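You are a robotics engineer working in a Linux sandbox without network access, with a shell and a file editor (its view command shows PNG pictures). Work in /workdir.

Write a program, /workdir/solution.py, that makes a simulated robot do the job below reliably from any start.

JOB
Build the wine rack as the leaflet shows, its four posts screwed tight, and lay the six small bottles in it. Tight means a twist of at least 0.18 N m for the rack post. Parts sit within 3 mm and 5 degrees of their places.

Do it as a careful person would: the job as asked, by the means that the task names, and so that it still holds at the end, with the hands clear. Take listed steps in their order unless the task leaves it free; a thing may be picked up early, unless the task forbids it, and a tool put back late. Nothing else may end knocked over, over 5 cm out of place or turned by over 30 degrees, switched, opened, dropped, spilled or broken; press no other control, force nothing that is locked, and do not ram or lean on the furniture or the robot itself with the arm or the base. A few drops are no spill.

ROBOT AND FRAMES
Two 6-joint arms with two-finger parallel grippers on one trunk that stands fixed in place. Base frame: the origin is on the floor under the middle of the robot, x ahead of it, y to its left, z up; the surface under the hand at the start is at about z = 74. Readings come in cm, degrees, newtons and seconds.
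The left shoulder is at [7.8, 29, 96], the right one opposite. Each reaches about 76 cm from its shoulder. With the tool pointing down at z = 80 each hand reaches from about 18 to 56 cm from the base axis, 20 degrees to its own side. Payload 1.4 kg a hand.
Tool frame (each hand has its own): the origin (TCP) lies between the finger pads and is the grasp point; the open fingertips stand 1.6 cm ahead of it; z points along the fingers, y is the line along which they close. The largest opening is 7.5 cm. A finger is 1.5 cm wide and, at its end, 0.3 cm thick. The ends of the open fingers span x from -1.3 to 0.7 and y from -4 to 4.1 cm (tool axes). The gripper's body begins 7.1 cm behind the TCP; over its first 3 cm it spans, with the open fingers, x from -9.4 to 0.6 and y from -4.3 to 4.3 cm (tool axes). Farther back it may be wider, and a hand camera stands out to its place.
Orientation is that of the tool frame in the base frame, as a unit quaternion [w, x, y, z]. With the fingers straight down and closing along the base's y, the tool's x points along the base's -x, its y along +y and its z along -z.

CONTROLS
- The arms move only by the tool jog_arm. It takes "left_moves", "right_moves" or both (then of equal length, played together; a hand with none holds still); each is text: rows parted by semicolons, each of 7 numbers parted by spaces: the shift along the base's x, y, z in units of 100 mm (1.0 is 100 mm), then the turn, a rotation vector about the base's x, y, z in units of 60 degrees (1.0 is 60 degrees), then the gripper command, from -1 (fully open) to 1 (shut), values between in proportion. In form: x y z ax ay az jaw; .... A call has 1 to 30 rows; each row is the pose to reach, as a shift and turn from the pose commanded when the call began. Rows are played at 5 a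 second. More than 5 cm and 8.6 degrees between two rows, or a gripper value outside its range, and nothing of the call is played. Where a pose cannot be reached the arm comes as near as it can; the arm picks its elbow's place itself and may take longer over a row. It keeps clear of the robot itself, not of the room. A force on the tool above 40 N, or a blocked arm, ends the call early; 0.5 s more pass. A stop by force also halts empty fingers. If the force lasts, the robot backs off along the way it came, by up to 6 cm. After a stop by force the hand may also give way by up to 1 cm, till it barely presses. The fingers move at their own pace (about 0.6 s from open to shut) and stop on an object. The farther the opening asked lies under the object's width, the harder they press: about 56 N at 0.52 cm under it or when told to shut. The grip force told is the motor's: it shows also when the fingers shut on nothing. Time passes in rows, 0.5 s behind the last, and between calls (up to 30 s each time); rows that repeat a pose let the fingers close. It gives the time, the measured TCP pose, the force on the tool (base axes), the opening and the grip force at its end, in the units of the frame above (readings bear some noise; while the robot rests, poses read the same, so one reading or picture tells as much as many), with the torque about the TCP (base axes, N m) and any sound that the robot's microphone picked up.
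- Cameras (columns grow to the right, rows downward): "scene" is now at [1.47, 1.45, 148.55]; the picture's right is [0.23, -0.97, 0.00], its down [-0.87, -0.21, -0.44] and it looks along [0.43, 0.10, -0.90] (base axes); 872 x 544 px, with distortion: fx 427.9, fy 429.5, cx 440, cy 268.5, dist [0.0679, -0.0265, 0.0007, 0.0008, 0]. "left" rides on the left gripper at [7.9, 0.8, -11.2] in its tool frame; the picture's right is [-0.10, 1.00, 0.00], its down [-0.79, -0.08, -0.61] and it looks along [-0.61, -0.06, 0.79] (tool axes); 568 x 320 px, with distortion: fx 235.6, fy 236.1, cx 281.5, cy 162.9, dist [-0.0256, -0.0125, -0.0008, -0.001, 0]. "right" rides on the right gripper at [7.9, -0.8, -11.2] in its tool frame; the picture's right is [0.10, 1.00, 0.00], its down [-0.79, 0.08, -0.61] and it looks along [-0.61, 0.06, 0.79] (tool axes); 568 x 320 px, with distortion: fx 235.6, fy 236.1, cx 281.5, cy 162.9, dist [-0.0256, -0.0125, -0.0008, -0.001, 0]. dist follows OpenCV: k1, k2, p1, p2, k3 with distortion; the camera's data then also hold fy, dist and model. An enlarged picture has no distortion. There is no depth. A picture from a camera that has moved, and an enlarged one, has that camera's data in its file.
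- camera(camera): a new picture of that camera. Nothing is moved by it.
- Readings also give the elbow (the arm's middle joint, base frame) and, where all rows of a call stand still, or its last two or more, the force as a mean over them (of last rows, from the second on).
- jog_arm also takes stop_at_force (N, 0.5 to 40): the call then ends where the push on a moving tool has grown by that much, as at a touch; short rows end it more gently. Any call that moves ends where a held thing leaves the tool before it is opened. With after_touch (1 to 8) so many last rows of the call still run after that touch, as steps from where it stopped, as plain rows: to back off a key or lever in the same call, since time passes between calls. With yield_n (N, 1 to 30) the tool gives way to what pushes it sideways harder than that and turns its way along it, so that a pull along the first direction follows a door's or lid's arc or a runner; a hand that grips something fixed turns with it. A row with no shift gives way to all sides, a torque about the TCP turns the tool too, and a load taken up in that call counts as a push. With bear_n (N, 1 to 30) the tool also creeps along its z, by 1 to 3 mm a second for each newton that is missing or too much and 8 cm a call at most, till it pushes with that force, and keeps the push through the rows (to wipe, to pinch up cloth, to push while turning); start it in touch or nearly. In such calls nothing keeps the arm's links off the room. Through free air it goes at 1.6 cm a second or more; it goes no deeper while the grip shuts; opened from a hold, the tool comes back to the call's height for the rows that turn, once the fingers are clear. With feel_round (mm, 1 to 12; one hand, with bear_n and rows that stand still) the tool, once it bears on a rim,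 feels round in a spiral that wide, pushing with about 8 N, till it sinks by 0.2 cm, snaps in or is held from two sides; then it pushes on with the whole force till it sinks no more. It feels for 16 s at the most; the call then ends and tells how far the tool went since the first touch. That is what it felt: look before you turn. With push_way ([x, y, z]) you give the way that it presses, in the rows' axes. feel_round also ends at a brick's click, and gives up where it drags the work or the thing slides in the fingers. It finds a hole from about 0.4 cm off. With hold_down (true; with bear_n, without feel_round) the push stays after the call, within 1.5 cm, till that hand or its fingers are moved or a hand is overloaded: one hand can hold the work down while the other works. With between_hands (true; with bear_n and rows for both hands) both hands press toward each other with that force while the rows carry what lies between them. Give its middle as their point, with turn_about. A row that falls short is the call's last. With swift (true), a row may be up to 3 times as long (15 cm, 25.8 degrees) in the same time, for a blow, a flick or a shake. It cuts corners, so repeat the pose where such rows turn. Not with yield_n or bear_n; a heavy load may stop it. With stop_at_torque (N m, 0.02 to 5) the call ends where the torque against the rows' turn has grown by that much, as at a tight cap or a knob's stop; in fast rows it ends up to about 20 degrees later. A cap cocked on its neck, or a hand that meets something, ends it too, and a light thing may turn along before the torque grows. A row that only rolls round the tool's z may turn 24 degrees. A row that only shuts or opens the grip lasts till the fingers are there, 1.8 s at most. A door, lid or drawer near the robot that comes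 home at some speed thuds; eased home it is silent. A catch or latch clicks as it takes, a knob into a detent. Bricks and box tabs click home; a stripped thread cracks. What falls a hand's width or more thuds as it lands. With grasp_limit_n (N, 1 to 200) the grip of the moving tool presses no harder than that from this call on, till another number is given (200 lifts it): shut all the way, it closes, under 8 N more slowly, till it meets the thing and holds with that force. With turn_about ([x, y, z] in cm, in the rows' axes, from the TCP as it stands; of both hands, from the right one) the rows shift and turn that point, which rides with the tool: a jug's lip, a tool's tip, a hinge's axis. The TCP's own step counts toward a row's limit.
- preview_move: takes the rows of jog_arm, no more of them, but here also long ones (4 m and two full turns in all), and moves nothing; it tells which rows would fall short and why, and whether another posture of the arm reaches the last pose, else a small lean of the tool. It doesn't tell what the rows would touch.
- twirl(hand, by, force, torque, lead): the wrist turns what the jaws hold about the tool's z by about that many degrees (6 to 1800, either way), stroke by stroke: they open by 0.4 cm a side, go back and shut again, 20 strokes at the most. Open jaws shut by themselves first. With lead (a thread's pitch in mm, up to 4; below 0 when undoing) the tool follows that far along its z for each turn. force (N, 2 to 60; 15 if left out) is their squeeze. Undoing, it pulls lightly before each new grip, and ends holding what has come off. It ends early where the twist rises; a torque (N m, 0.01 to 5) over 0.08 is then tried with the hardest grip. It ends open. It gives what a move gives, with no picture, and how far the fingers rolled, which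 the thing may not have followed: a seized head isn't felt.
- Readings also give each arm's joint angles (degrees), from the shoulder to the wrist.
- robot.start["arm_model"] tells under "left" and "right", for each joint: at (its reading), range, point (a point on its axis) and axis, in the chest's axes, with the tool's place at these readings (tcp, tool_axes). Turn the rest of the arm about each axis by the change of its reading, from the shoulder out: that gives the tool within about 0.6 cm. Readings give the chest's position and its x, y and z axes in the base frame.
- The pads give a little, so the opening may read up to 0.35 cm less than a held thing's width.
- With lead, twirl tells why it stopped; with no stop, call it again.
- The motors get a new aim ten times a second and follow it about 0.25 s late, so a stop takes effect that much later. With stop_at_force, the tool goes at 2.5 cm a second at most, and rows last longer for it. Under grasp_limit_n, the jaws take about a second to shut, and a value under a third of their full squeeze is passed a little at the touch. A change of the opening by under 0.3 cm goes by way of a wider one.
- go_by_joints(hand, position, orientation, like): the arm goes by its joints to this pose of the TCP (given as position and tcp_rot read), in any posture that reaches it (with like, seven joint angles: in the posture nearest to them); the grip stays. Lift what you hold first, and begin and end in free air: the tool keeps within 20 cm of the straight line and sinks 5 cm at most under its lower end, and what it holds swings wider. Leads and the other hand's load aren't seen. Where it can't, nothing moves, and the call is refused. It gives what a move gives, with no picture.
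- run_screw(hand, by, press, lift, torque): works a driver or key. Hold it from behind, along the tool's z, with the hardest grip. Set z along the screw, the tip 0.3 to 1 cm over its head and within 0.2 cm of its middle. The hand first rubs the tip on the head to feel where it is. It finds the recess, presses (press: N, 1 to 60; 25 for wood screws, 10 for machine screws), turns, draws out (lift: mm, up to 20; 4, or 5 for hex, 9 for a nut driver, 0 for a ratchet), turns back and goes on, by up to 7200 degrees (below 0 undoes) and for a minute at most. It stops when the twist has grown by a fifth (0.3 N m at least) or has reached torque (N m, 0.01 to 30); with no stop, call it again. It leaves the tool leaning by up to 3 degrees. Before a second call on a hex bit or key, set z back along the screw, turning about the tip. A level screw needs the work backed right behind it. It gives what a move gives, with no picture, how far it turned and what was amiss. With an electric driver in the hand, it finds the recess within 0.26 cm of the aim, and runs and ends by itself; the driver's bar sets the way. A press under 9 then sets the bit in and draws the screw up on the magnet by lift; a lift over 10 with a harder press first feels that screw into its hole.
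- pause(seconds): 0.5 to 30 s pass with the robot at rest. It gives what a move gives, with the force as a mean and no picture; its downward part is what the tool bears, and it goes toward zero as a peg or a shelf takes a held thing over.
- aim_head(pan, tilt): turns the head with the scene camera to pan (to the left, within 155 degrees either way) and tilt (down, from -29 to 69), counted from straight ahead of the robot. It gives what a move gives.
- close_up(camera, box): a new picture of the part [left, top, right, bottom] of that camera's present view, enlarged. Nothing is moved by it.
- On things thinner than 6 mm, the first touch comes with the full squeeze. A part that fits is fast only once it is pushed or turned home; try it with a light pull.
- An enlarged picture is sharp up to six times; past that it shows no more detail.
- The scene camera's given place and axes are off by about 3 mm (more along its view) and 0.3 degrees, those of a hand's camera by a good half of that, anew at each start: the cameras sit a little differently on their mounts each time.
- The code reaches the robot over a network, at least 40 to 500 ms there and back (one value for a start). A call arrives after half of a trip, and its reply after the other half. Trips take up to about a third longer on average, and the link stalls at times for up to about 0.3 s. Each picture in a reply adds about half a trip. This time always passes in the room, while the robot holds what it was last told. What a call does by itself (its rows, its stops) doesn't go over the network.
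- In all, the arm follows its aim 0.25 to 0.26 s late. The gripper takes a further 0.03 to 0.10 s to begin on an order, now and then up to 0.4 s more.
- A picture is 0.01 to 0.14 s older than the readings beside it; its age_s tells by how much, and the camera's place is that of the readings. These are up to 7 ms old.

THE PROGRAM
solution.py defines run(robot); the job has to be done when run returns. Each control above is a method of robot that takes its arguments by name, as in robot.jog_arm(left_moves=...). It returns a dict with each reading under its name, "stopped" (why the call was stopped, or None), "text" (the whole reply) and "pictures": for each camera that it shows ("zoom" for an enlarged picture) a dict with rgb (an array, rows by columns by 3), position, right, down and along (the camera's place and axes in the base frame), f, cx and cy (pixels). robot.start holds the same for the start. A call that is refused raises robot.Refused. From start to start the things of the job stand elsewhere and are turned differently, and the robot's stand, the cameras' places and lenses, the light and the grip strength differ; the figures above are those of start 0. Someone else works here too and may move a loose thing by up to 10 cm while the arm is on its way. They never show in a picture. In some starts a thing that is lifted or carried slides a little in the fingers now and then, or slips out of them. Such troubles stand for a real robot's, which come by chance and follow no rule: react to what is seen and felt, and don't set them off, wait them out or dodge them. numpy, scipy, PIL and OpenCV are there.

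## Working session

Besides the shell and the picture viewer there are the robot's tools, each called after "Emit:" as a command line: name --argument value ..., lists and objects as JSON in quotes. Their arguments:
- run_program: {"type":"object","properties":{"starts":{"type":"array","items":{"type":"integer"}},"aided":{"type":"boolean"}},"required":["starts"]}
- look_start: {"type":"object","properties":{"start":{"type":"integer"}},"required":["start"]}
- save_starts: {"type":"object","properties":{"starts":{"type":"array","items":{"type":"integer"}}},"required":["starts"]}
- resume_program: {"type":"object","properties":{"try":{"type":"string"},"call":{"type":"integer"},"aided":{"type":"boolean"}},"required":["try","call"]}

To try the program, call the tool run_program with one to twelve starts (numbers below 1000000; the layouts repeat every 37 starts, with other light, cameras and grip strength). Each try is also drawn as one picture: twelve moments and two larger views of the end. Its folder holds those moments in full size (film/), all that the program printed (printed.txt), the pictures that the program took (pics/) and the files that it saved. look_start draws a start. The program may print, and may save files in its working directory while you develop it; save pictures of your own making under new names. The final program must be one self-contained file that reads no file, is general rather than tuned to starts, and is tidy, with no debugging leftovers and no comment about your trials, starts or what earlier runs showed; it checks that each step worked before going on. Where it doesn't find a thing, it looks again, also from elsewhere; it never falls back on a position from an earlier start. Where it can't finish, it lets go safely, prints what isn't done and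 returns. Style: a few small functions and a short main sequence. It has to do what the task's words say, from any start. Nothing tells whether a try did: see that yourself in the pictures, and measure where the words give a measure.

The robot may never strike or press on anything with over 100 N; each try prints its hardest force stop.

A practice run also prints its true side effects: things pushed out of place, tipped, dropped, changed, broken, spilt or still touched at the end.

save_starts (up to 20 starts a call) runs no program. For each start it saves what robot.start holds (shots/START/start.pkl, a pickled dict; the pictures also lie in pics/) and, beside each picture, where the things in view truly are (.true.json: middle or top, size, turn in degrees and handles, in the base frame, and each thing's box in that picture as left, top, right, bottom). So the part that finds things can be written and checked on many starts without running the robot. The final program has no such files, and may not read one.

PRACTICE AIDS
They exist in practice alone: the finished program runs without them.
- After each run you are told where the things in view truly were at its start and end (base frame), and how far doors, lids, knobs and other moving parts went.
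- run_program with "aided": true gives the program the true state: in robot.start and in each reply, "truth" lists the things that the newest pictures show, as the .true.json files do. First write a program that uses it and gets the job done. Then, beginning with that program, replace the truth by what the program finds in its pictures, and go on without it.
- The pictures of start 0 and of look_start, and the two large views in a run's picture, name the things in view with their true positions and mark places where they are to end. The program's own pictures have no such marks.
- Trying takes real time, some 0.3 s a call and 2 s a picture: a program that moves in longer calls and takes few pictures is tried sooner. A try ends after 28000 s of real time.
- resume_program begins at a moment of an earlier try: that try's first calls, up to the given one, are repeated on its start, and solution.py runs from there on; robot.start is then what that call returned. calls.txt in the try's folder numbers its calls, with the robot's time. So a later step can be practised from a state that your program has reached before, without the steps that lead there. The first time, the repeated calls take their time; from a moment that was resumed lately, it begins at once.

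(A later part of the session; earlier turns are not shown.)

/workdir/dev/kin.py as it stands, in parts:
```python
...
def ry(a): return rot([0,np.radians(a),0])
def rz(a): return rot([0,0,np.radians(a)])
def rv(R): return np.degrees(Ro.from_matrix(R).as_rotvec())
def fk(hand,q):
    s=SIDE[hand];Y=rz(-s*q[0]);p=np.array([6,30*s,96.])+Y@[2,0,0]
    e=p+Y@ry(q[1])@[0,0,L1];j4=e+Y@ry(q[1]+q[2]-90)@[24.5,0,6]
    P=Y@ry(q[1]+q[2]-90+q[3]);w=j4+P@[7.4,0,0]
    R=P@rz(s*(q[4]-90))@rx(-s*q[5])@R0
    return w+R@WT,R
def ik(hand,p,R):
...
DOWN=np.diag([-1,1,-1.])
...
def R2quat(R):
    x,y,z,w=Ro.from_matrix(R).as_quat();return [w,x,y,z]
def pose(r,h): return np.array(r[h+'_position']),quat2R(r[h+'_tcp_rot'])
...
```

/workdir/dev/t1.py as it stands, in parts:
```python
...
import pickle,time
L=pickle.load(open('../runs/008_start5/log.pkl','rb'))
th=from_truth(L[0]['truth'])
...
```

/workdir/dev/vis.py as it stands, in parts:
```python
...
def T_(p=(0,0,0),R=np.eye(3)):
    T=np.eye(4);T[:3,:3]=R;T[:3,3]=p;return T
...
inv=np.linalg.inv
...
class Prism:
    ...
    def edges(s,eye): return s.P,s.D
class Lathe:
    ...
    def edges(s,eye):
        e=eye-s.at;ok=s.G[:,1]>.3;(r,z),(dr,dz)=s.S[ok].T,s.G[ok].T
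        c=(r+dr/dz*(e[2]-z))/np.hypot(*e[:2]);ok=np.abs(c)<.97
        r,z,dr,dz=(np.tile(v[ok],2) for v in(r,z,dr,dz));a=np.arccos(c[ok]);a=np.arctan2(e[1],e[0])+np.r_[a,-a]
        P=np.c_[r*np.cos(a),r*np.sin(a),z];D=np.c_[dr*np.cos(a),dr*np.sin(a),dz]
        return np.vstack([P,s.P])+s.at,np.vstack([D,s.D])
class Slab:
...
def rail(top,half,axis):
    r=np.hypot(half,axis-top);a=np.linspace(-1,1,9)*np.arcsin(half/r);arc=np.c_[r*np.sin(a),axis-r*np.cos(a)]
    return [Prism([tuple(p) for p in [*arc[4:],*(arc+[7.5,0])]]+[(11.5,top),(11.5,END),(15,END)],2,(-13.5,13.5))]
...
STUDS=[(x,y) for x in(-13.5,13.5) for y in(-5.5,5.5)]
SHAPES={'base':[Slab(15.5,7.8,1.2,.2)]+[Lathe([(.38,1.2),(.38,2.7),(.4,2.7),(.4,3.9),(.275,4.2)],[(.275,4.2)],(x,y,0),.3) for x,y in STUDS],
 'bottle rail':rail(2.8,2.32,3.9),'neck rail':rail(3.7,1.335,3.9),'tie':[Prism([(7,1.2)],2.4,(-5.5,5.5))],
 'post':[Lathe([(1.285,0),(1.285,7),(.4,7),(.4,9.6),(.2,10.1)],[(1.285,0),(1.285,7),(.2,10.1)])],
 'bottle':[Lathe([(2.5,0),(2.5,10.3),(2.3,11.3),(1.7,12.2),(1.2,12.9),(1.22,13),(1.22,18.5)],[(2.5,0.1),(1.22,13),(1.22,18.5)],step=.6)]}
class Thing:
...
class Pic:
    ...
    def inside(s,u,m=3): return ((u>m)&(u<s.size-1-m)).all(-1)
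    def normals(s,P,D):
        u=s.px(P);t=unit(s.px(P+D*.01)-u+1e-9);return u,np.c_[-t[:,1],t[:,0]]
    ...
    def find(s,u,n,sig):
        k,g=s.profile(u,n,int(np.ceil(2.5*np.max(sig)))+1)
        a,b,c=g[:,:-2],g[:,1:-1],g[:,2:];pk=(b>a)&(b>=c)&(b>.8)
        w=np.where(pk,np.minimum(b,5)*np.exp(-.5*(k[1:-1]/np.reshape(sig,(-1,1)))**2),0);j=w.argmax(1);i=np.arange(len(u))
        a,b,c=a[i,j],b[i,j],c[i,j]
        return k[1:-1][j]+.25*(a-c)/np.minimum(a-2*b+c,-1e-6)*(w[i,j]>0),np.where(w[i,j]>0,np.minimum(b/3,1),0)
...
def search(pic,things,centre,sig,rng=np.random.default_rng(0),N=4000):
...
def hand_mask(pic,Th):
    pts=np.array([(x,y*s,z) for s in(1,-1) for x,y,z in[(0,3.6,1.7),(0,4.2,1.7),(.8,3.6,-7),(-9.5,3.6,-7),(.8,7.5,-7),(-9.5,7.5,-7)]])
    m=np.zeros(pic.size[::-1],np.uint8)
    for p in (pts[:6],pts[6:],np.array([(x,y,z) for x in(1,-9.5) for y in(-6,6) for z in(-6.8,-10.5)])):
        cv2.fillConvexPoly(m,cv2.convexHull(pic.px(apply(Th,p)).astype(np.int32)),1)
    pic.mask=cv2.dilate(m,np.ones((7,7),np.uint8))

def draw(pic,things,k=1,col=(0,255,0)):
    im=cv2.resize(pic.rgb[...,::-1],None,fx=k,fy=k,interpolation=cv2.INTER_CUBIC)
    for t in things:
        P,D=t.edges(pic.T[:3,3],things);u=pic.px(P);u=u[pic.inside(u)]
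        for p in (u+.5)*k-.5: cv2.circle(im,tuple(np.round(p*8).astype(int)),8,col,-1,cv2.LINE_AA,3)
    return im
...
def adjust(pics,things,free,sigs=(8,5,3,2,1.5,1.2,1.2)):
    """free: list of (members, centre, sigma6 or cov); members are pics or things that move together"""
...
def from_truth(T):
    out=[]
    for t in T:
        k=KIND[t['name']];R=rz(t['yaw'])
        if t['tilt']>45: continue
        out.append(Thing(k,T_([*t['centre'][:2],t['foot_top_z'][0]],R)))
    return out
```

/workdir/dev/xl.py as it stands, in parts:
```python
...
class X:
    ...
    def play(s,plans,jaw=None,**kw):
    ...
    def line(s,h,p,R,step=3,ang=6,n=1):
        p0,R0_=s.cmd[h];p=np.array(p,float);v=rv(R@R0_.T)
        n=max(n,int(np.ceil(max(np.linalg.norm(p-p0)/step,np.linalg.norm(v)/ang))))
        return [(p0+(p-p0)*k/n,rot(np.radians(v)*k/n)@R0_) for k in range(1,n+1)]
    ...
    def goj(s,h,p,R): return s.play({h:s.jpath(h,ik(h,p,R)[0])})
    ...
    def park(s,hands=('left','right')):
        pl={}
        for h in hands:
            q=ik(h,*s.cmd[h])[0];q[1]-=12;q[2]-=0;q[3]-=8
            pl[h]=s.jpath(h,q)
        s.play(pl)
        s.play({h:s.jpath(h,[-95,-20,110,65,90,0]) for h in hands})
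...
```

View /workdir/dev/t.png

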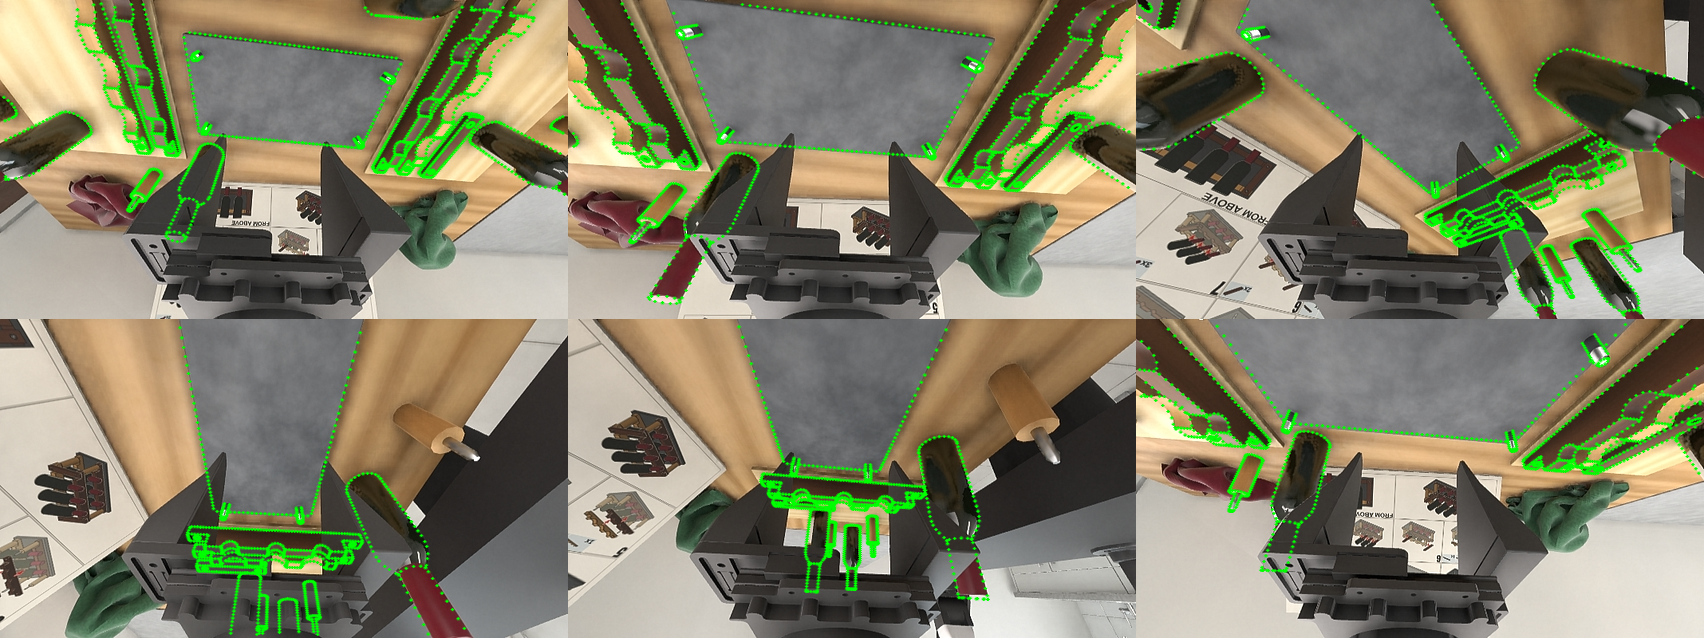

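```bash
cd /workdir/dev; cat > ../solution.py <<'EOF'
import sys,os
sys.path.insert(0,'/workdir/dev')
from xl import *
def jac(h,q):
    p,R=fk(h,q);J=[]
    for i in range(6):
        d=np.zeros(6);d[i]=.01;a,b=fk(h,q+d);J.append(np.r_[(a-p)/100,np.radians(rv(b@R.T))]/np.radians(.01))
    return np.array(J).T
def run(robot):
    x=X(robot);h='right'
    x.park()
    p,R=np.array([35,-15,100.]),rz(60)@ry(-20)@DOWN
    x.goj(h,p,R)
    x.r=robot.go_by_joints(hand=h,position=list(p),orientation=R2quat(R));x.cmd[h]=(p,R)
    q0=ik(h,p,R)[0];J=jac(h,q0);print(q0)
    def show(tag):
        q=ik(h,*pose(x.r,h))[0];print(tag,'%.1f'%x.r['t'],np.round(q-q0,2),'tau',np.round(J.T@np.r_[x.r[h+'_contact_force'],x.r[h+'_torque']],2))
    show('start')
    for d in [3,0,-3]:
        x.play({h:[fk(h,q0+d)]*1} if d!=-3 else {h:[fk(h,q0+d)]});show(d)
        for k in range(3): x.r=robot.pause(seconds=.5);show('  p')
    for d in [-2,-1.5,-1,-.5,0,.25,.5,.75,1,.5,0,-.5,-1,-1.25,-1.5]:
        x.play({h:[fk(h,q0+d)]*5});show(d)
    for rep,start in [(1,2.5),(1,-2.5),(2,2.5),(2,-2.5)]:
        x.play({h:[fk(h,q0)]+[fk(h,q0+start)]*5});x.play({h:[fk(h,q0)]*3});show('off')
        amp=np.linspace(2,0.4,12//rep)*(-1)**np.arange(12//rep)
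        x.play({h:[fk(h,q0+a) for a in np.repeat(amp,rep)]+[fk(h,q0)]});show('dith%d'%rep)
EOF
```

```text
(no output)
```

Emit:
run_program --starts '[5,6]' --aided true

```text
start 5: the program crashed; ended at 10 s after 5 calls; force stops 0; side effects: none; picture: runs/009_start5/film.png
truly, at the start (base frame, cm): slate base middle [37.5, -12.5, 76.1], turned -90.0 degrees; neck rail middle [35.0, 8.5, 76.6], turned 0.0 degrees; bottle rail middle [35.0, 13.7, 76.2], turned 0.0 degrees; cross tie middle [43.5, 19.5, 75.4], turned 0.0 degrees; small merlot bottle middle [22.7, -2.8, 83.2], turned -172.0 degrees; small merlot bottle middle [29.3, 40.8, 83.2], turned -130.0 degrees; small merlot bottle middle [39.9, 25.1, 84.0], turned 109.0 degrees; neck rail middle [35.0, -33.5, 76.6], turned 0.0 degrees; bottle rail middle [35.0, -38.7, 76.2], turned 0.0 degrees; cross tie middle [25.5, -56.7, 75.4], turned -111.0 degrees; small merlot bottle middle [43.6, -61.9, 83.2], turned 21.0 degrees; small merlot bottle middle [50.5, -26.6, 83.2], turned 72.0 degrees; small merlot bottle middle [45.9, -50.0, 84.0], turned 26.0 degrees; rack post middle [36.6, 38.0, 79.0], turned -100.0 degrees; rack post middle [25.6, 27.2, 79.8], turned 172.0 degrees; rack post middle [57.4, -39.6, 79.0], turned -112.0 degrees
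truly, at the end (base frame, cm): slate base middle [37.5, -12.5, 76.1], turned -90.0 degrees; neck rail middle [35.0, 8.5, 76.6], turned 0.0 degrees; bottle rail middle [35.0, 13.7, 76.2], turned 0.0 degrees; cross tie middle [43.5, 19.5, 75.4], turned 0.0 degrees; small merlot bottle middle [22.7, -2.8, 83.2], turned -172.0 degrees; small merlot bottle middle [29.3, 40.8, 83.2], turned -130.0 degrees; small merlot bottle middle [39.9, 25.1, 84.0], turned 109.0 degrees; neck rail middle [35.0, -33.5, 76.6], turned 0.0 degrees; bottle rail middle [35.0, -38.7, 76.2], turned 0.0 degrees; cross tie middle [25.5, -56.7, 75.4], turned -111.0 degrees; small merlot bottle middle [43.6, -61.9, 83.2], turned 21.0 degrees; small merlot bottle middle [50.5, -26.6, 83.2], turned 72.0 degrees; small merlot bottle middle [45.9, -50.0, 84.0], turned 26.0 degrees; rack post middle [36.6, 38.0, 79.0], turned -100.0 degrees; rack post middle [25.6, 27.2, 79.8], turned 172.0 degrees; rack post middle [57.4, -39.6, 79.0], turned -112.0 degrees
[ 25.818   4.491  94.953  63.799  78.922 -32.545]
start 9.7 [-0.34 -0.66  1.19  1.18  0.77  0.97] tau [-0.13  0.83  2.24  1.59  0.12  0.22]
Traceback (most recent call last):
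  File "solution.py", line 20, in run
    x.play({h:[fk(h,q0+d)]*1} if d!=-3 else {h:[fk(h,q0+d)]});show(d)
    ~~~~~~^^^^^^^^^^^^^^^^^^^^^^^^^^^^^^^^^^^^^^^^^^^^^^^^^^^
  File "/workdir/dev/xl.py", line 16, in play
    s.r=s.robot.jog_arm(**{h+'_moves':s.rows(h,v,jaw) for h,v in pl.items()},**kw)
        ~~~~~~~~~~~~~~~^^^^^^^^^^^^^^^^^^^^^^^^^^^^^^^^^^^^^^^^^^^^^^^^^^^^^^^^^^^
Refused: row 1 steps farther than a row can; nothing moved

start 6: the program crashed; ended at 10 s after 5 calls; force stops 0; side effects: none; picture: runs/009_start6/film.png
truly, at the start (base frame, cm): slate base middle [45.2, 3.3, 76.1], turned -93.0 degrees; neck rail middle [40.9, 24.8, 76.6], turned -178.0 degrees; bottle rail middle [40.0, 28.7, 76.2], turned 0.0 degrees; cross tie middle [54.5, 46.5, 75.4], turned -89.0 degrees; small merlot bottle middle [33.5, 51.0, 83.2], turned -161.0 degrees; small merlot bottle middle [25.4, 54.4, 83.2], turned 114.0 degrees; small merlot bottle middle [45.8, 55.2, 83.2], turned -151.0 degrees; neck rail middle [24.4, 1.9, 75.9], turned 92.0 degrees; bottle rail middle [40.0, -23.7, 76.2], turned 0.0 degrees; cross tie middle [56.2, -36.7, 75.4], turned 83.0 degrees; small merlot bottle middle [38.2, -29.9, 84.0], turned -74.0 degrees; small merlot bottle middle [49.4, -36.4, 84.0], turned -23.0 degrees; small merlot bottle middle [27.7, -46.9, 83.2], turned 112.0 degrees; rack post middle [35.3, 42.4, 79.8], turned 18.0 degrees; rack post middle [48.8, 33.4, 79.8], turned 167.0 degrees; rack post middle [50.6, -48.8, 79.0], turned -91.0 degrees
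truly, at the end (base frame, cm): slate base middle [45.2, 3.3, 76.1], turned -93.0 degrees; neck rail middle [40.9, 24.8, 76.6], turned -178.0 degrees; bottle rail middle [40.0, 28.7, 76.2], turned 0.0 degrees; cross tie middle [54.5, 46.5, 75.4], turned -89.0 degrees; small merlot bottle middle [33.5, 51.0, 83.2], turned -161.0 degrees; small merlot bottle middle [25.4, 54.4, 83.2], turned 114.0 degrees; small merlot bottle middle [45.8, 55.2, 83.2], turned -151.0 degrees; neck rail middle [24.4, 1.9, 75.9], turned 92.0 degrees; bottle rail middle [40.0, -23.7, 76.2], turned 0.0 degrees; cross tie middle [56.2, -36.7, 75.4], turned 83.0 degrees; small merlot bottle middle [38.2, -29.9, 84.0], turned -74.0 degrees; small merlot bottle middle [49.4, -36.4, 84.0], turned -23.0 degrees; small merlot bottle middle [27.7, -46.9, 83.2], turned 112.0 degrees; rack post middle [35.3, 42.4, 79.8], turned 18.0 degrees; rack post middle [48.8, 33.4, 79.8], turned 167.0 degrees; rack post middle [50.6, -48.8, 79.0], turned -91.0 degrees
[ 25.818   4.491  94.953  63.799  78.922 -32.545]
start 9.6 [ 0.14 -0.85  0.6   0.52  0.97  0.92] tau [ 0.24  0.83  1.97  1.25 -0.08  0.23]
Traceback (most recent call last):
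  File "solution.py", line 20, in run
    x.play({h:[fk(h,q0+d)]*1} if d!=-3 else {h:[fk(h,q0+d)]});show(d)
    ~~~~~~^^^^^^^^^^^^^^^^^^^^^^^^^^^^^^^^^^^^^^^^^^^^^^^^^^^
  File "/workdir/dev/xl.py", line 16, in play
    s.r=s.robot.jog_arm(**{h+'_moves':s.rows(h,v,jaw) for h,v in pl.items()},**kw)
        ~~~~~~~~~~~~~~~^^^^^^^^^^^^^^^^^^^^^^^^^^^^^^^^^^^^^^^^^^^^^^^^^^^^^^^^^^^
Refused: row 1 steps farther than a row can; nothing moved
```

```bash
cd /workdir/dev; sed -i 's/q0+d)\]/q0+d*S)]/g; s/q0+start/q0+start*S/; s/q0+a)/q0+a*S)/; s/np.round(q-q0,2)/np.round((q-q0)*S,2)/; s/\[3,0,-3\]/[2,0,-2]/; s/(1,2.5),(1,-2.5),(2,2.5),(2,-2.5)/(1,2),(1,-2),(2,2),(2,-2)/; s/np.linspace(2,0.4/np.linspace(1.8,0.4/; s/^def run(robot):/S=np.array([1,1,-1,1,1,1])\ndef run(robot):/' ../solution.py; sed -i 's/a,b=fk(h,q+d\*S)/a,b=fk(h,q+d)/' ../solution.py; grep -n "S" ../solution.py
```

```text
9:S=np.array([1,1,-1,1,1,1])
18:        q=ik(h,*pose(x.r,h))[0];print(tag,'%.1f'%x.r['t'],np.round((q-q0)*S,2),'tau',np.round(J.T@np.r_[x.r[h+'_contact_force'],x.r[h+'_torque']],2))
21:        x.play({h:[fk(h,q0+d*S)]*1} if d!=-3 else {h:[fk(h,q0+d*S)]});show(d)
24:        x.play({h:[fk(h,q0+d*S)]*5});show(d)
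26:        x.play({h:[fk(h,q0)]+[fk(h,q0+start*S)]*5});x.play({h:[fk(h,q0)]*3});show('off')
28:        x.play({h:[fk(h,q0+a*S) for a in np.repeat(amp,rep)]+[fk(h,q0)]});show('dith%d'%rep)
```

Emit:
run_program --starts '[6]' --aided true

```text
start 6: the program ran to its end; ended at 70 s after 43 calls; force stops 0; side effects: none; picture: runs/010_start6/film.png
truly, at the start (base frame, cm): slate base middle [45.2, 3.3, 76.1], turned -93.0 degrees; neck rail middle [40.9, 24.8, 76.6], turned -178.0 degrees; bottle rail middle [40.0, 28.7, 76.2], turned 0.0 degrees; cross tie middle [54.5, 46.5, 75.4], turned -89.0 degrees; small merlot bottle middle [33.5, 51.0, 83.2], turned -161.0 degrees; small merlot bottle middle [25.4, 54.4, 83.2], turned 114.0 degrees; small merlot bottle middle [45.8, 55.2, 83.2], turned -151.0 degrees; neck rail middle [24.4, 1.9, 75.9], turned 92.0 degrees; bottle rail middle [40.0, -23.7, 76.2], turned 0.0 degrees; cross tie middle [56.2, -36.7, 75.4], turned 83.0 degrees; small merlot bottle middle [38.2, -29.9, 84.0], turned -74.0 degrees; small merlot bottle middle [49.4, -36.4, 84.0], turned -23.0 degrees; small merlot bottle middle [27.7, -46.9, 83.2], turned 112.0 degrees; rack post middle [35.3, 42.4, 79.8], turned 18.0 degrees; rack post middle [48.8, 33.4, 79.8], turned 167.0 degrees; rack post middle [50.6, -48.8, 79.0], turned -91.0 degrees
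truly, at the end (base frame, cm): slate base middle [45.2, 3.3, 76.1], turned -93.0 degrees; neck rail middle [40.9, 24.8, 76.6], turned -178.0 degrees; bottle rail middle [40.0, 28.7, 76.2], turned 0.0 degrees; cross tie middle [54.5, 46.5, 75.4], turned -89.0 degrees; small merlot bottle middle [33.5, 51.0, 83.2], turned -161.0 degrees; small merlot bottle middle [25.4, 54.4, 83.2], turned 114.0 degrees; small merlot bottle middle [45.8, 55.2, 83.2], turned -151.0 degrees; neck rail middle [24.4, 1.9, 75.9], turned 92.0 degrees; bottle rail middle [40.0, -23.7, 76.2], turned 0.0 degrees; cross tie middle [56.2, -36.7, 75.4], turned 83.0 degrees; small merlot bottle middle [38.2, -29.9, 84.0], turned -74.0 degrees; small merlot bottle middle [49.4, -36.4, 84.0], turned -23.0 degrees; small merlot bottle middle [27.7, -46.9, 83.2], turned 112.0 degrees; rack post middle [35.3, 42.4, 79.8], turned 18.0 degrees; rack post middle [48.8, 33.4, 79.8], turned 167.0 degrees; rack post middle [50.6, -48.8, 79.0], turned -91.0 degrees
[ 0.05 -0.6  -1.64 -1.01 -0.01 -0.  ]
  p 17.6 [0.26 0.89 0.81 1.13 0.77 0.62] tau [ 0.2  -0.48 -1.59 -1.07 -0.11  0.04]
-2 18.4 [-1.78 -0.64 -1.3  -0.81 -0.56 -0.86] tau [-0.05 -0.55 -1.99 -1.37  0.01 -0.02]
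  p 19.4 [-1.84 -0.57 -1.11 -1.11 -1.   -1.12] tau [-0.19 -0.72 -2.14 -1.37  0.13 -0.08]
  p 20.5 [-1.84 -0.57 -1.11 -1.11 -1.   -1.12] tau [-0.   -0.49 -1.98 -1.41 -0.   -0.05]
  p 21.6 [-1.85 -0.6  -1.17 -1.13 -1.   -1.13] tau [-0.32 -0.42 -1.89 -1.4   0.16 -0.11]
-2 23.1 [-1.79 -0.53 -1.08 -1.01 -0.86 -1.1 ] tau [-0.14 -0.54 -1.93 -1.33  0.07 -0.08]
-1.5 24.7 [-1.72 -0.54 -1.14 -1.06 -0.98 -1.18] tau [-0.18 -0.13 -1.   -0.79  0.14 -0.06]
-1 26.3 [-1.52 -0.59 -1.23 -1.13 -0.93 -1.08] tau [-0.64  0.2  -0.39 -0.51  0.32 -0.1 ]
-0.5 27.9 [-1.19 -0.59 -1.26 -1.18 -1.01 -1.16] tau [-0.16  0.27  0.6   0.32  0.13 -0.05]
0 29.4 [-0.71 -0.58 -1.27 -1.12 -0.91 -1.06] tau [ 0.02  0.45  1.46  0.95 -0.03  0.02]
0.25 31.0 [-0.09 -0.54 -1.18 -0.85 -0.62 -0.67] tau [-0.2   0.65  2.03  1.3   0.09  0.02]
0.5 32.6 [ 0.01 -0.52 -0.91 -0.76 -0.56 -0.3 ] tau [-0.33  0.75  2.18  1.4   0.13  0.01]
0.75 34.2 [ 0.42 -0.13 -0.21 -0.05 -0.22 -0.18] tau [ 0.23  0.57  2.38  1.74 -0.11  0.09]
1 35.8 [ 0.43 -0.1  -0.15 -0.03 -0.21 -0.17] tau [ 0.15  0.46  1.84  1.29 -0.08  0.03]
0.5 37.3 [ 0.35 -0.05 -0.06  0.03 -0.21 -0.09] tau [-0.58  0.47  0.83  0.38  0.27 -0.09]
0 38.9 [ 0.17 -0.09 -0.06 -0.04 -0.26 -0.16] tau [ 0.36 -0.07  0.19  0.23 -0.2   0.02]
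-0.5 40.5 [ 0.09 -0.1  -0.05 -0.   -0.28 -0.23] tau [ 0.41 -0.65 -1.47 -0.83 -0.22 -0.09]
-1 42.1 [-0.72 -0.24 -0.7  -0.42 -0.3  -0.37] tau [ 0.11 -0.6  -1.7  -1.08 -0.07 -0.02]
-1.25 43.6 [-0.76 -0.24 -0.69 -0.41 -0.31 -0.41] tau [ 0.15 -0.29 -1.37 -0.99 -0.1   0.05]
-1.5 45.2 [-1.27 -0.31 -1.03 -0.82 -0.66 -0.6 ] tau [ 0.06 -0.58 -2.22 -1.59 -0.04 -0.01]
off 48.1 [0.32 0.5  0.5  0.76 0.63 0.58] tau [ 0.34 -0.28 -1.4  -1.01 -0.16 -0.  ]
dith1 51.3 [0.   0.42 0.06 0.34 0.54 0.28] tau [-0.15  0.1  -0.19 -0.23  0.1  -0.  ]
off 54.3 [-0.47 -0.63 -1.26 -0.9  -0.6  -0.88] tau [0.05 0.78 2.11 1.33 0.01 0.05]
dith1 57.5 [ 0.02 -0.45 -0.48 -0.43 -0.19 -0.18] tau [0.04 0.47 1.64 1.14 0.01 0.08]
off 60.4 [0.26 0.76 0.51 0.85 0.88 0.62] tau [-0.14 -0.68 -2.05 -1.3   0.07 -0.03]
dith2 63.6 [-0.22  0.11 -0.8  -0.15  0.34 -0.08] tau [-0.07  0.5   1.17  0.74  0.06  0.07]
off 66.5 [-0.44 -0.59 -1.51 -1.34 -0.56 -0.59] tau [-0.35  0.78  2.04  1.23  0.21  0.02]
dith2 69.7 [-0.07  0.67 -0.07  0.13  0.27 -0.02] tau [-0.08  0.15 -0.05 -0.17  0.09 -0.08]
```

```bash
cd /workdir; cat $(ls -d runs/*_start6 | tail -1)/printed.txt | head -32
```

```text
[ 25.818   4.491  94.953  63.799  78.922 -32.545]
start 9.6 [ 0.09 -0.76 -0.45  0.58  0.85  0.88] tau [ 0.19  0.73  1.69  1.06 -0.06  0.2 ]
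2 10.3 [1.7  1.08 0.87 0.96 1.04 1.09] tau [-0.03  0.96  2.41  1.48  0.02  0.04]
  p 11.4 [1.71 1.11 0.96 1.25 1.06 1.13] tau [ 0.07  0.6   2.03  1.36 -0.04  0.03]
  p 12.5 [1.72 1.14 1.01 1.27 1.06 1.14] tau [-0.22  0.79  2.08  1.29  0.12  0.01]
  p 13.5 [1.66 1.04 0.92 1.15 0.94 1.21] tau [-0.12  0.89  2.26  1.38  0.05  0.03]
0 14.4 [0.26 0.92 0.83 1.11 0.69 0.89] tau [ 0.17 -0.45 -1.31 -0.82 -0.1   0.04]
  p 15.5 [0.27 0.92 0.84 1.13 0.77 0.63] tau [ 0.34 -0.48 -1.46 -0.96 -0.17  0.04]
  p 16.5 [0.28 0.9  0.82 1.13 0.78 0.63] tau [ 0.05 -0.6  -1.64 -1.01 -0.01 -0.  ]
  p 17.6 [0.26 0.89 0.81 1.13 0.77 0.62] tau [ 0.2  -0.48 -1.59 -1.07 -0.11  0.04]
-2 18.4 [-1.78 -0.64 -1.3  -0.81 -0.56 -0.86] tau [-0.05 -0.55 -1.99 -1.37  0.01 -0.02]
  p 19.4 [-1.84 -0.57 -1.11 -1.11 -1.   -1.12] tau [-0.19 -0.72 -2.14 -1.37  0.13 -0.08]
  p 20.5 [-1.84 -0.57 -1.11 -1.11 -1.   -1.12] tau [-0.   -0.49 -1.98 -1.41 -0.   -0.05]
  p 21.6 [-1.85 -0.6  -1.17 -1.13 -1.   -1.13] tau [-0.32 -0.42 -1.89 -1.4   0.16 -0.11]
-2 23.1 [-1.79 -0.53 -1.08 -1.01 -0.86 -1.1 ] tau [-0.14 -0.54 -1.93 -1.33  0.07 -0.08]
-1.5 24.7 [-1.72 -0.54 -1.14 -1.06 -0.98 -1.18] tau [-0.18 -0.13 -1.   -0.79  0.14 -0.06]
-1 26.3 [-1.52 -0.59 -1.23 -1.13 -0.93 -1.08] tau [-0.64  0.2  -0.39 -0.51  0.32 -0.1 ]
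-0.5 27.9 [-1.19 -0.59 -1.26 -1.18 -1.01 -1.16] tau [-0.16  0.27  0.6   0.32  0.13 -0.05]
0 29.4 [-0.71 -0.58 -1.27 -1.12 -0.91 -1.06] tau [ 0.02  0.45  1.46  0.95 -0.03  0.02]
0.25 31.0 [-0.09 -0.54 -1.18 -0.85 -0.62 -0.67] tau [-0.2   0.65  2.03  1.3   0.09  0.02]
0.5 32.6 [ 0.01 -0.52 -0.91 -0.76 -0.56 -0.3 ] tau [-0.33  0.75  2.18  1.4   0.13  0.01]
0.75 34.2 [ 0.42 -0.13 -0.21 -0.05 -0.22 -0.18] tau [ 0.23  0.57  2.38  1.74 -0.11  0.09]
1 35.8 [ 0.43 -0.1  -0.15 -0.03 -0.21 -0.17] tau [ 0.15  0.46  1.84  1.29 -0.08  0.03]
0.5 37.3 [ 0.35 -0.05 -0.06  0.03 -0.21 -0.09] tau [-0.58  0.47  0.83  0.38  0.27 -0.09]
0 38.9 [ 0.17 -0.09 -0.06 -0.04 -0.26 -0.16] tau [ 0.36 -0.07  0.19  0.23 -0.2   0.02]
-0.5 40.5 [ 0.09 -0.1  -0.05 -0.   -0.28 -0.23] tau [ 0.41 -0.65 -1.47 -0.83 -0.22 -0.09]
-1 42.1 [-0.72 -0.24 -0.7  -0.42 -0.3  -0.37] tau [ 0.11 -0.6  -1.7  -1.08 -0.07 -0.02]
-1.25 43.6 [-0.76 -0.24 -0.69 -0.41 -0.31 -0.41] tau [ 0.15 -0.29 -1.37 -0.99 -0.1   0.05]
-1.5 45.2 [-1.27 -0.31 -1.03 -0.82 -0.66 -0.6 ] tau [ 0.06 -0.58 -2.22 -1.59 -0.04 -0.01]
off 48.1 [0.32 0.5  0.5  0.76 0.63 0.58] tau [ 0.34 -0.28 -1.4  -1.01 -0.16 -0.  ]
dith1 51.3 [0.   0.42 0.06 0.34 0.54 0.28] tau [-0.15  0.1  -0.19 -0.23  0.1  -0.  ]
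off 54.3 [-0.47 -0.63 -1.26 -0.9  -0.6  -0.88] tau [0.05 0.78 2.11 1.33 0.01 0.05]
```

```bash
cd /workdir/dev
cat > t3.py <<'EOF'
from vis import *
import pickle,json
im=cv2.imread('../runs/005_start1/pics/008_zoom.png')
src=np.float32([(325.5,375.5),(647,351),(648,502),(334,526.5)]);k=25
dst=np.float32([(-15.5,-7.8),(15.5,-7.8),(15.5,7.8),(-15.5,7.8)])*k+[18*k,12*k]
w=cv2.warpPerspective(im,cv2.getPerspectiveTransform(src,np.float32(dst)),(36*k,24*k),flags=cv2.INTER_CUBIC)
for y in range(-11,12): cv2.line(w,(0,(12+y)*k),(30,(12+y)*k),(0,0,255));cv2.putText(w,str(y),(32,(12+y)*k+4),0,.4,(0,0,255))
g=cv2.cvtColor(w,cv2.COLOR_BGR2GRAY).astype(float)
for x in (-7.5,0,7.5):
    c=g[:,int((18+x)*k)-10:int((18+x)*k)+10].mean(1);d=np.abs(np.gradient(c));print(x,(np.argmax(d[25:100])+25)/k-12,(np.argmax(d[500:550])+500)/k-12)
for x in (-11.9,11.9,-3.75,3.75):
    c=w[:,int((18+x)*k)-3:int((18+x)*k)+3].astype(float).mean(1);d=np.linalg.norm(np.gradient(c,axis=0),axis=1)
    print(x,[round(i/k-12,2) for i in range(80,520) if d[i]>2 and d[i]==d[i-6:i+7].max()])
cv2.imwrite('t1.png',w)
# stud / slab
L=pickle.load(open('../runs/008_start5/log.pkl','rb'))
SHAPES['slab']=SHAPES['base'][:1];SHAPES['studs']=SHAPES['base'][1:]
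th=from_truth(L[0]['truth']);b=th.pop(0);slab,studs=Thing('slab',b.T.copy()),Thing('studs',b.T.copy());th=[slab,studs]+th
pics=[Pic(e['pic']) for e in L[1:8]]
adjust(pics,th,[(pics,pics[0].T[:3,3].copy(),[.4,.4,.5,.4,.4,.4])],sigs=(16,12,8,5,3,2))
r=adjust(pics,th,[(pics,pics[0].T[:3,3].copy(),[.4,.4,.5,.4,.4,.4]),([studs],b.T[:3,3],[.001,.001,.5,.001,.001,.001]),([slab,studs],b.T[:3,3],[.2,.2,.001,.001,.001,.3])],sigs=(6,4,3,2,1.5,1.2))
print(r[0][:5],r[1][6:],r[3])
Ms=[]
for idx in ((8,9,10),(11,12)):
    ps=[Pic(L[i]['pic']) for i in idx];Th=T_(*pose(L[idx[0]]['r'],'right'))
    for p in ps: hand_mask(p,Th)
    G,sc=search(ps[0],th,Th[:3,3],[.6,.6,.6,3,3,3])
    for p in ps:p.T=inv(G)@p.T
    r=adjust(ps,th,[(ps,Th[:3,3],[1,1,1,3,3,3])],sigs=(6,4,3,2,1.5,1.2));print(r[0][:2],r[3]);Ms.append(draw(ps[1],th[:2],2)[:600,:900])
cv2.imwrite('t.png',np.vstack([np.hstack(Ms),np.hstack([w,draw(pics[0],th[:2],2)[100:700,400:1300]])]))
EOF
python3 t3.py
```

```text
-7.5 -9.68 8.879999999999999
0 -9.64 8.879999999999999
7.5 -9.64 8.879999999999999
-11.9 [-7.88, -6.48, -4.6, 4.36, 6.52, 7.8]
11.9 [-7.88, -6.44, -4.56, -4.52, 4.4, 6.52, 7.8]
-3.75 [-7.88, -6.44, -4.56, 4.36, 6.56, 7.8]
3.75 [-7.84, -6.44, -4.56, 4.56, 6.32, 7.76]
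[(np.float64(0.56), 180), (np.float64(0.72), 185), (np.float64(0.95), 506), (np.float64(0.96), 375), (np.float64(0.93), 286)] [-0.    -0.    -0.111  0.    -0.     0.     0.072  0.013  0.     0.    -0.    -0.   ] 0.460988928445182
[(np.float64(0.32), 97), (np.float64(0.63), 60)] 0.5857447607384139
[(np.float64(0.24), 109), (np.float64(0.69), 101)] 0.570727112616916
```

View /workdir/dev/t.png

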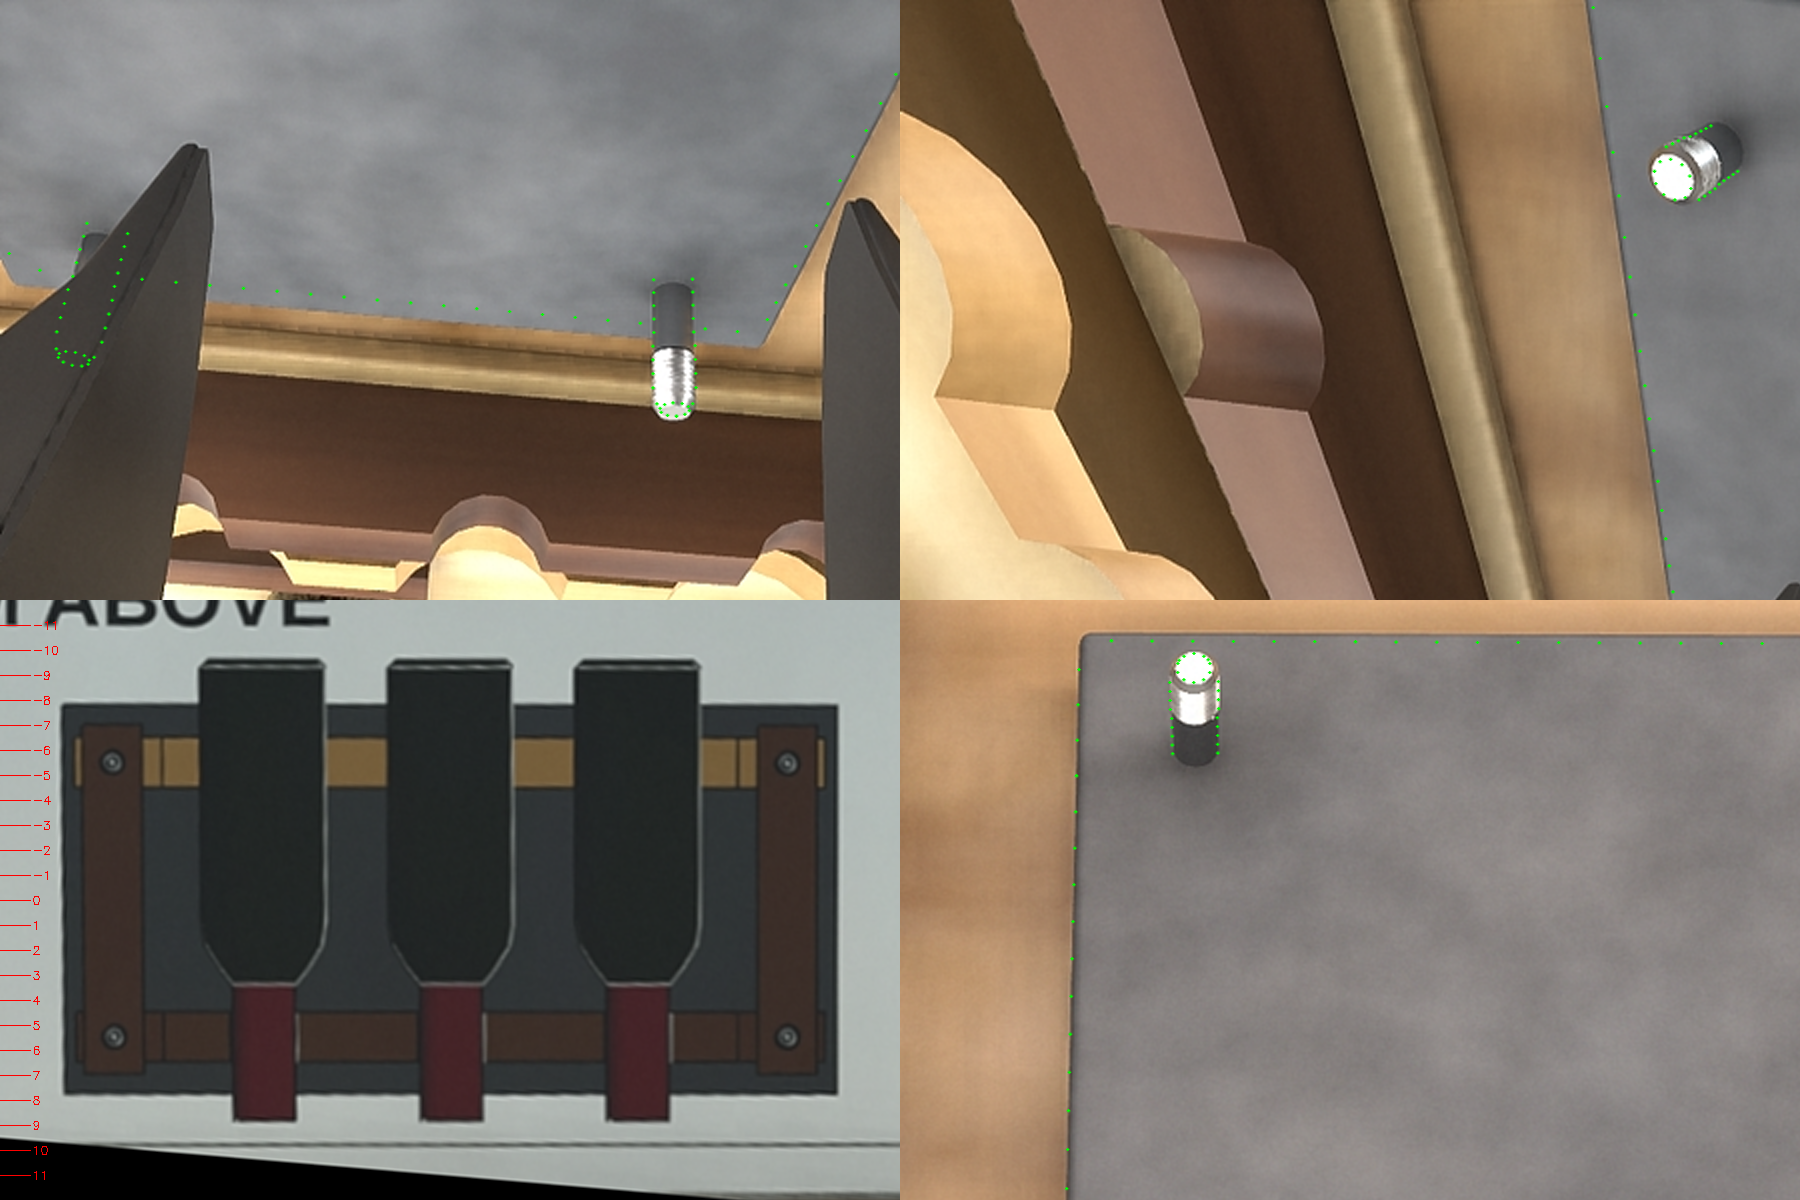

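```bash
cd /workdir/dev; cat > t4.py <<'EOF'
from vis import *
import vis,pickle,json
L=pickle.load(open('../runs/008_start5/log.pkl','rb'));L6=pickle.load(open('../runs/006_start5/log.pkl','rb'))
SHAPES['slab']=[Slab(15.5,7.8,1.4,.2)];SHAPES['studs']=[Lathe([(.38,1.4),(.38,2.7),(.4,2.7),(.4,3.9),(.29,4.2)],[(.29,4.2)],(x,y,0),.3) for x,y in STUDS]
th=from_truth(L[0]['truth']);b=th.pop(0);slab,studs=Thing('slab',b.T.copy()),Thing('studs',b.T.copy());th=[slab,studs]+th
pics=[Pic(e['pic']) for e in L[1:8]+L6[1:4]]
adjust(pics,th[1:],[(pics,pics[0].T[:3,3].copy(),[.4,.4,.5,.4,.4,.4])],sigs=(16,12,8,5,3,2))
groups=[pics]
for LL,idx in [(L,(8,9,10)),(L,(11,12))]+[(L6,(i,i-1)) for i in (5,7,9,15,17,19,21,23,27)]:
    ps=[Pic(LL[i]['pic']) for i in idx];Th=T_(*pose(LL[idx[0]]['r'],'right'))
    for p in ps: hand_mask(p,Th)
    G,sc=search(ps[0],th,Th[:3,3],[.6,.6,.6,3,3,3])
    for p in ps:p.T=inv(G)@p.T
    r=adjust(ps,th,[(ps,Th[:3,3],[1,1,1,3,3,3])],sigs=(4,2,1.5));groups.append(ps)
allp=sum(groups,[])
r=adjust(allp,th,[(g,g[0].T[:3,3].copy(),[.5,.5,.5,1,1,1]) for g in groups]+[([t],t.T[:3,3].copy(),[.05,.05,.001,.001,.001,.3]) for t in th[2:]],sigs=(2,1.5,1.2))
print(r[0],r[3])
pickle.dump((groups,th),open('geo.pkl','wb'))
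EOF
python3 t4.py | sed 's/np.float64//g'; cat > t5.py <<'EOF'
from vis import *
import vis,pickle
groups,th=pickle.load(open('geo.pkl','rb'));allp=sum(groups,[])
def cost(kind,shape):
    tot=[];
    for t in th:
        if t.kind!=kind: continue
        t.shape=shape
        for p in allp:
            P,D=t.edges(p.T[:3,3],[o for o in th if o.kind not in('slab','studs') and np.linalg.norm(o.T[:3,3]-t.T[:3,3])<25]);u,n=p.normals(P,D);ok=p.inside(u)
            if hasattr(p,'mask'): ok[ok]&=p.mask[u[ok,1].astype(int),u[ok,0].astype(int)]==0
            if ok.any():
                d,w=p.find(u[ok],n[ok],2.5);tot+=list((w>0)*np.exp(-d*d/2/.8**2))
    return round(float(np.mean(tot)),3)
for h in (1.2,1.3,1.4,1.5):
    print(h,[cost('slab',[Slab(15.5,7.8,h,r)]) for r in (.05,.1,.15,.2,.3,.4)])
for e in (1.4,1.45,1.5,1.55,1.6):
    vis.END=e;print('end',e,cost('neck rail',rail(3.7,1.335,3.9)),cost('bottle rail',rail(2.8,2.32,3.9)))
vis.END=1.5
for ax in (3.6,3.7,3.8,3.9,4.,4.1): print('axis',ax,cost('neck rail',rail(3.7,1.335,max(ax,3.701))),cost('bottle rail',rail(2.8,2.32,ax)))
for t,rt,zc in [(4.1,.29,3.8),(4.2,.29,3.9),(4.2,.27,3.9),(4.2,.31,3.9),(4.2,.29,4.0),(4.3,.29,4.)]:
    print('stud',t,rt,zc,cost('studs',[Lathe([(.38,1.4),(.38,2.7),(.4,2.7),(.4,zc),(rt,t)],[(rt,t)],(x,y,0),.3) for x,y in STUDS]))
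for H in (6.8,6.9,7,7.1,7.2): print('post',H,[cost('post',[Lathe([(1.285,0),(1.285,H),(.38,H),(.38,T-.5),(.2,T)],[(1.285,0),(1.285,H),(.2,T)])]) for T in (10,10.1,10.2)])
EOF
python3 t5.py
```

```text
[((0.88), 2223), ((0.82), 2145), ((0.95), 4079), ((0.91), 2745), ((0.91), 1860), ((0.74), 349), ((0.74), 277), ((0.76), 553), ((0.95), 3018), ((0.92), 2091), ((0.85), 283), ((0.85), 62), ((0.75), 491), ((0.82), 276), ((0.89), 355), ((0.9), 428), ((0.95), 727)] 0.4641536211099484
1.2 [0.433, 0.39, 0.357, 0.326, 0.251, 0.194]
1.3 [0.659, 0.591, 0.523, 0.457, 0.338, 0.242]
1.4 [0.777, 0.78, 0.753, 0.688, 0.505, 0.35]
1.5 [0.696, 0.758, 0.804, 0.822, 0.743, 0.551]
end 1.4 0.795 0.728
end 1.45 0.826 0.767
end 1.5 0.85 0.806
end 1.55 0.858 0.828
end 1.6 0.848 0.824
axis 3.6 0.777 0.666
axis 3.7 0.777 0.749
axis 3.8 0.81 0.784
axis 3.9 0.85 0.806
axis 4.0 0.86 0.8
axis 4.1 0.834 0.775
stud 4.1 0.29 3.8 0.734
stud 4.2 0.29 3.9 0.699
stud 4.2 0.27 3.9 0.699
stud 4.2 0.31 3.9 0.686
stud 4.2 0.29 4.0 0.694
stud 4.3 0.29 4.0 0.589
post 6.8 [0.731, 0.744, 0.732]
post 6.9 [0.775, 0.789, 0.778]
post 7 [0.782, 0.796, 0.783]
post 7.1 [0.726, 0.74, 0.728]
post 7.2 [0.696, 0.71, 0.697]
```

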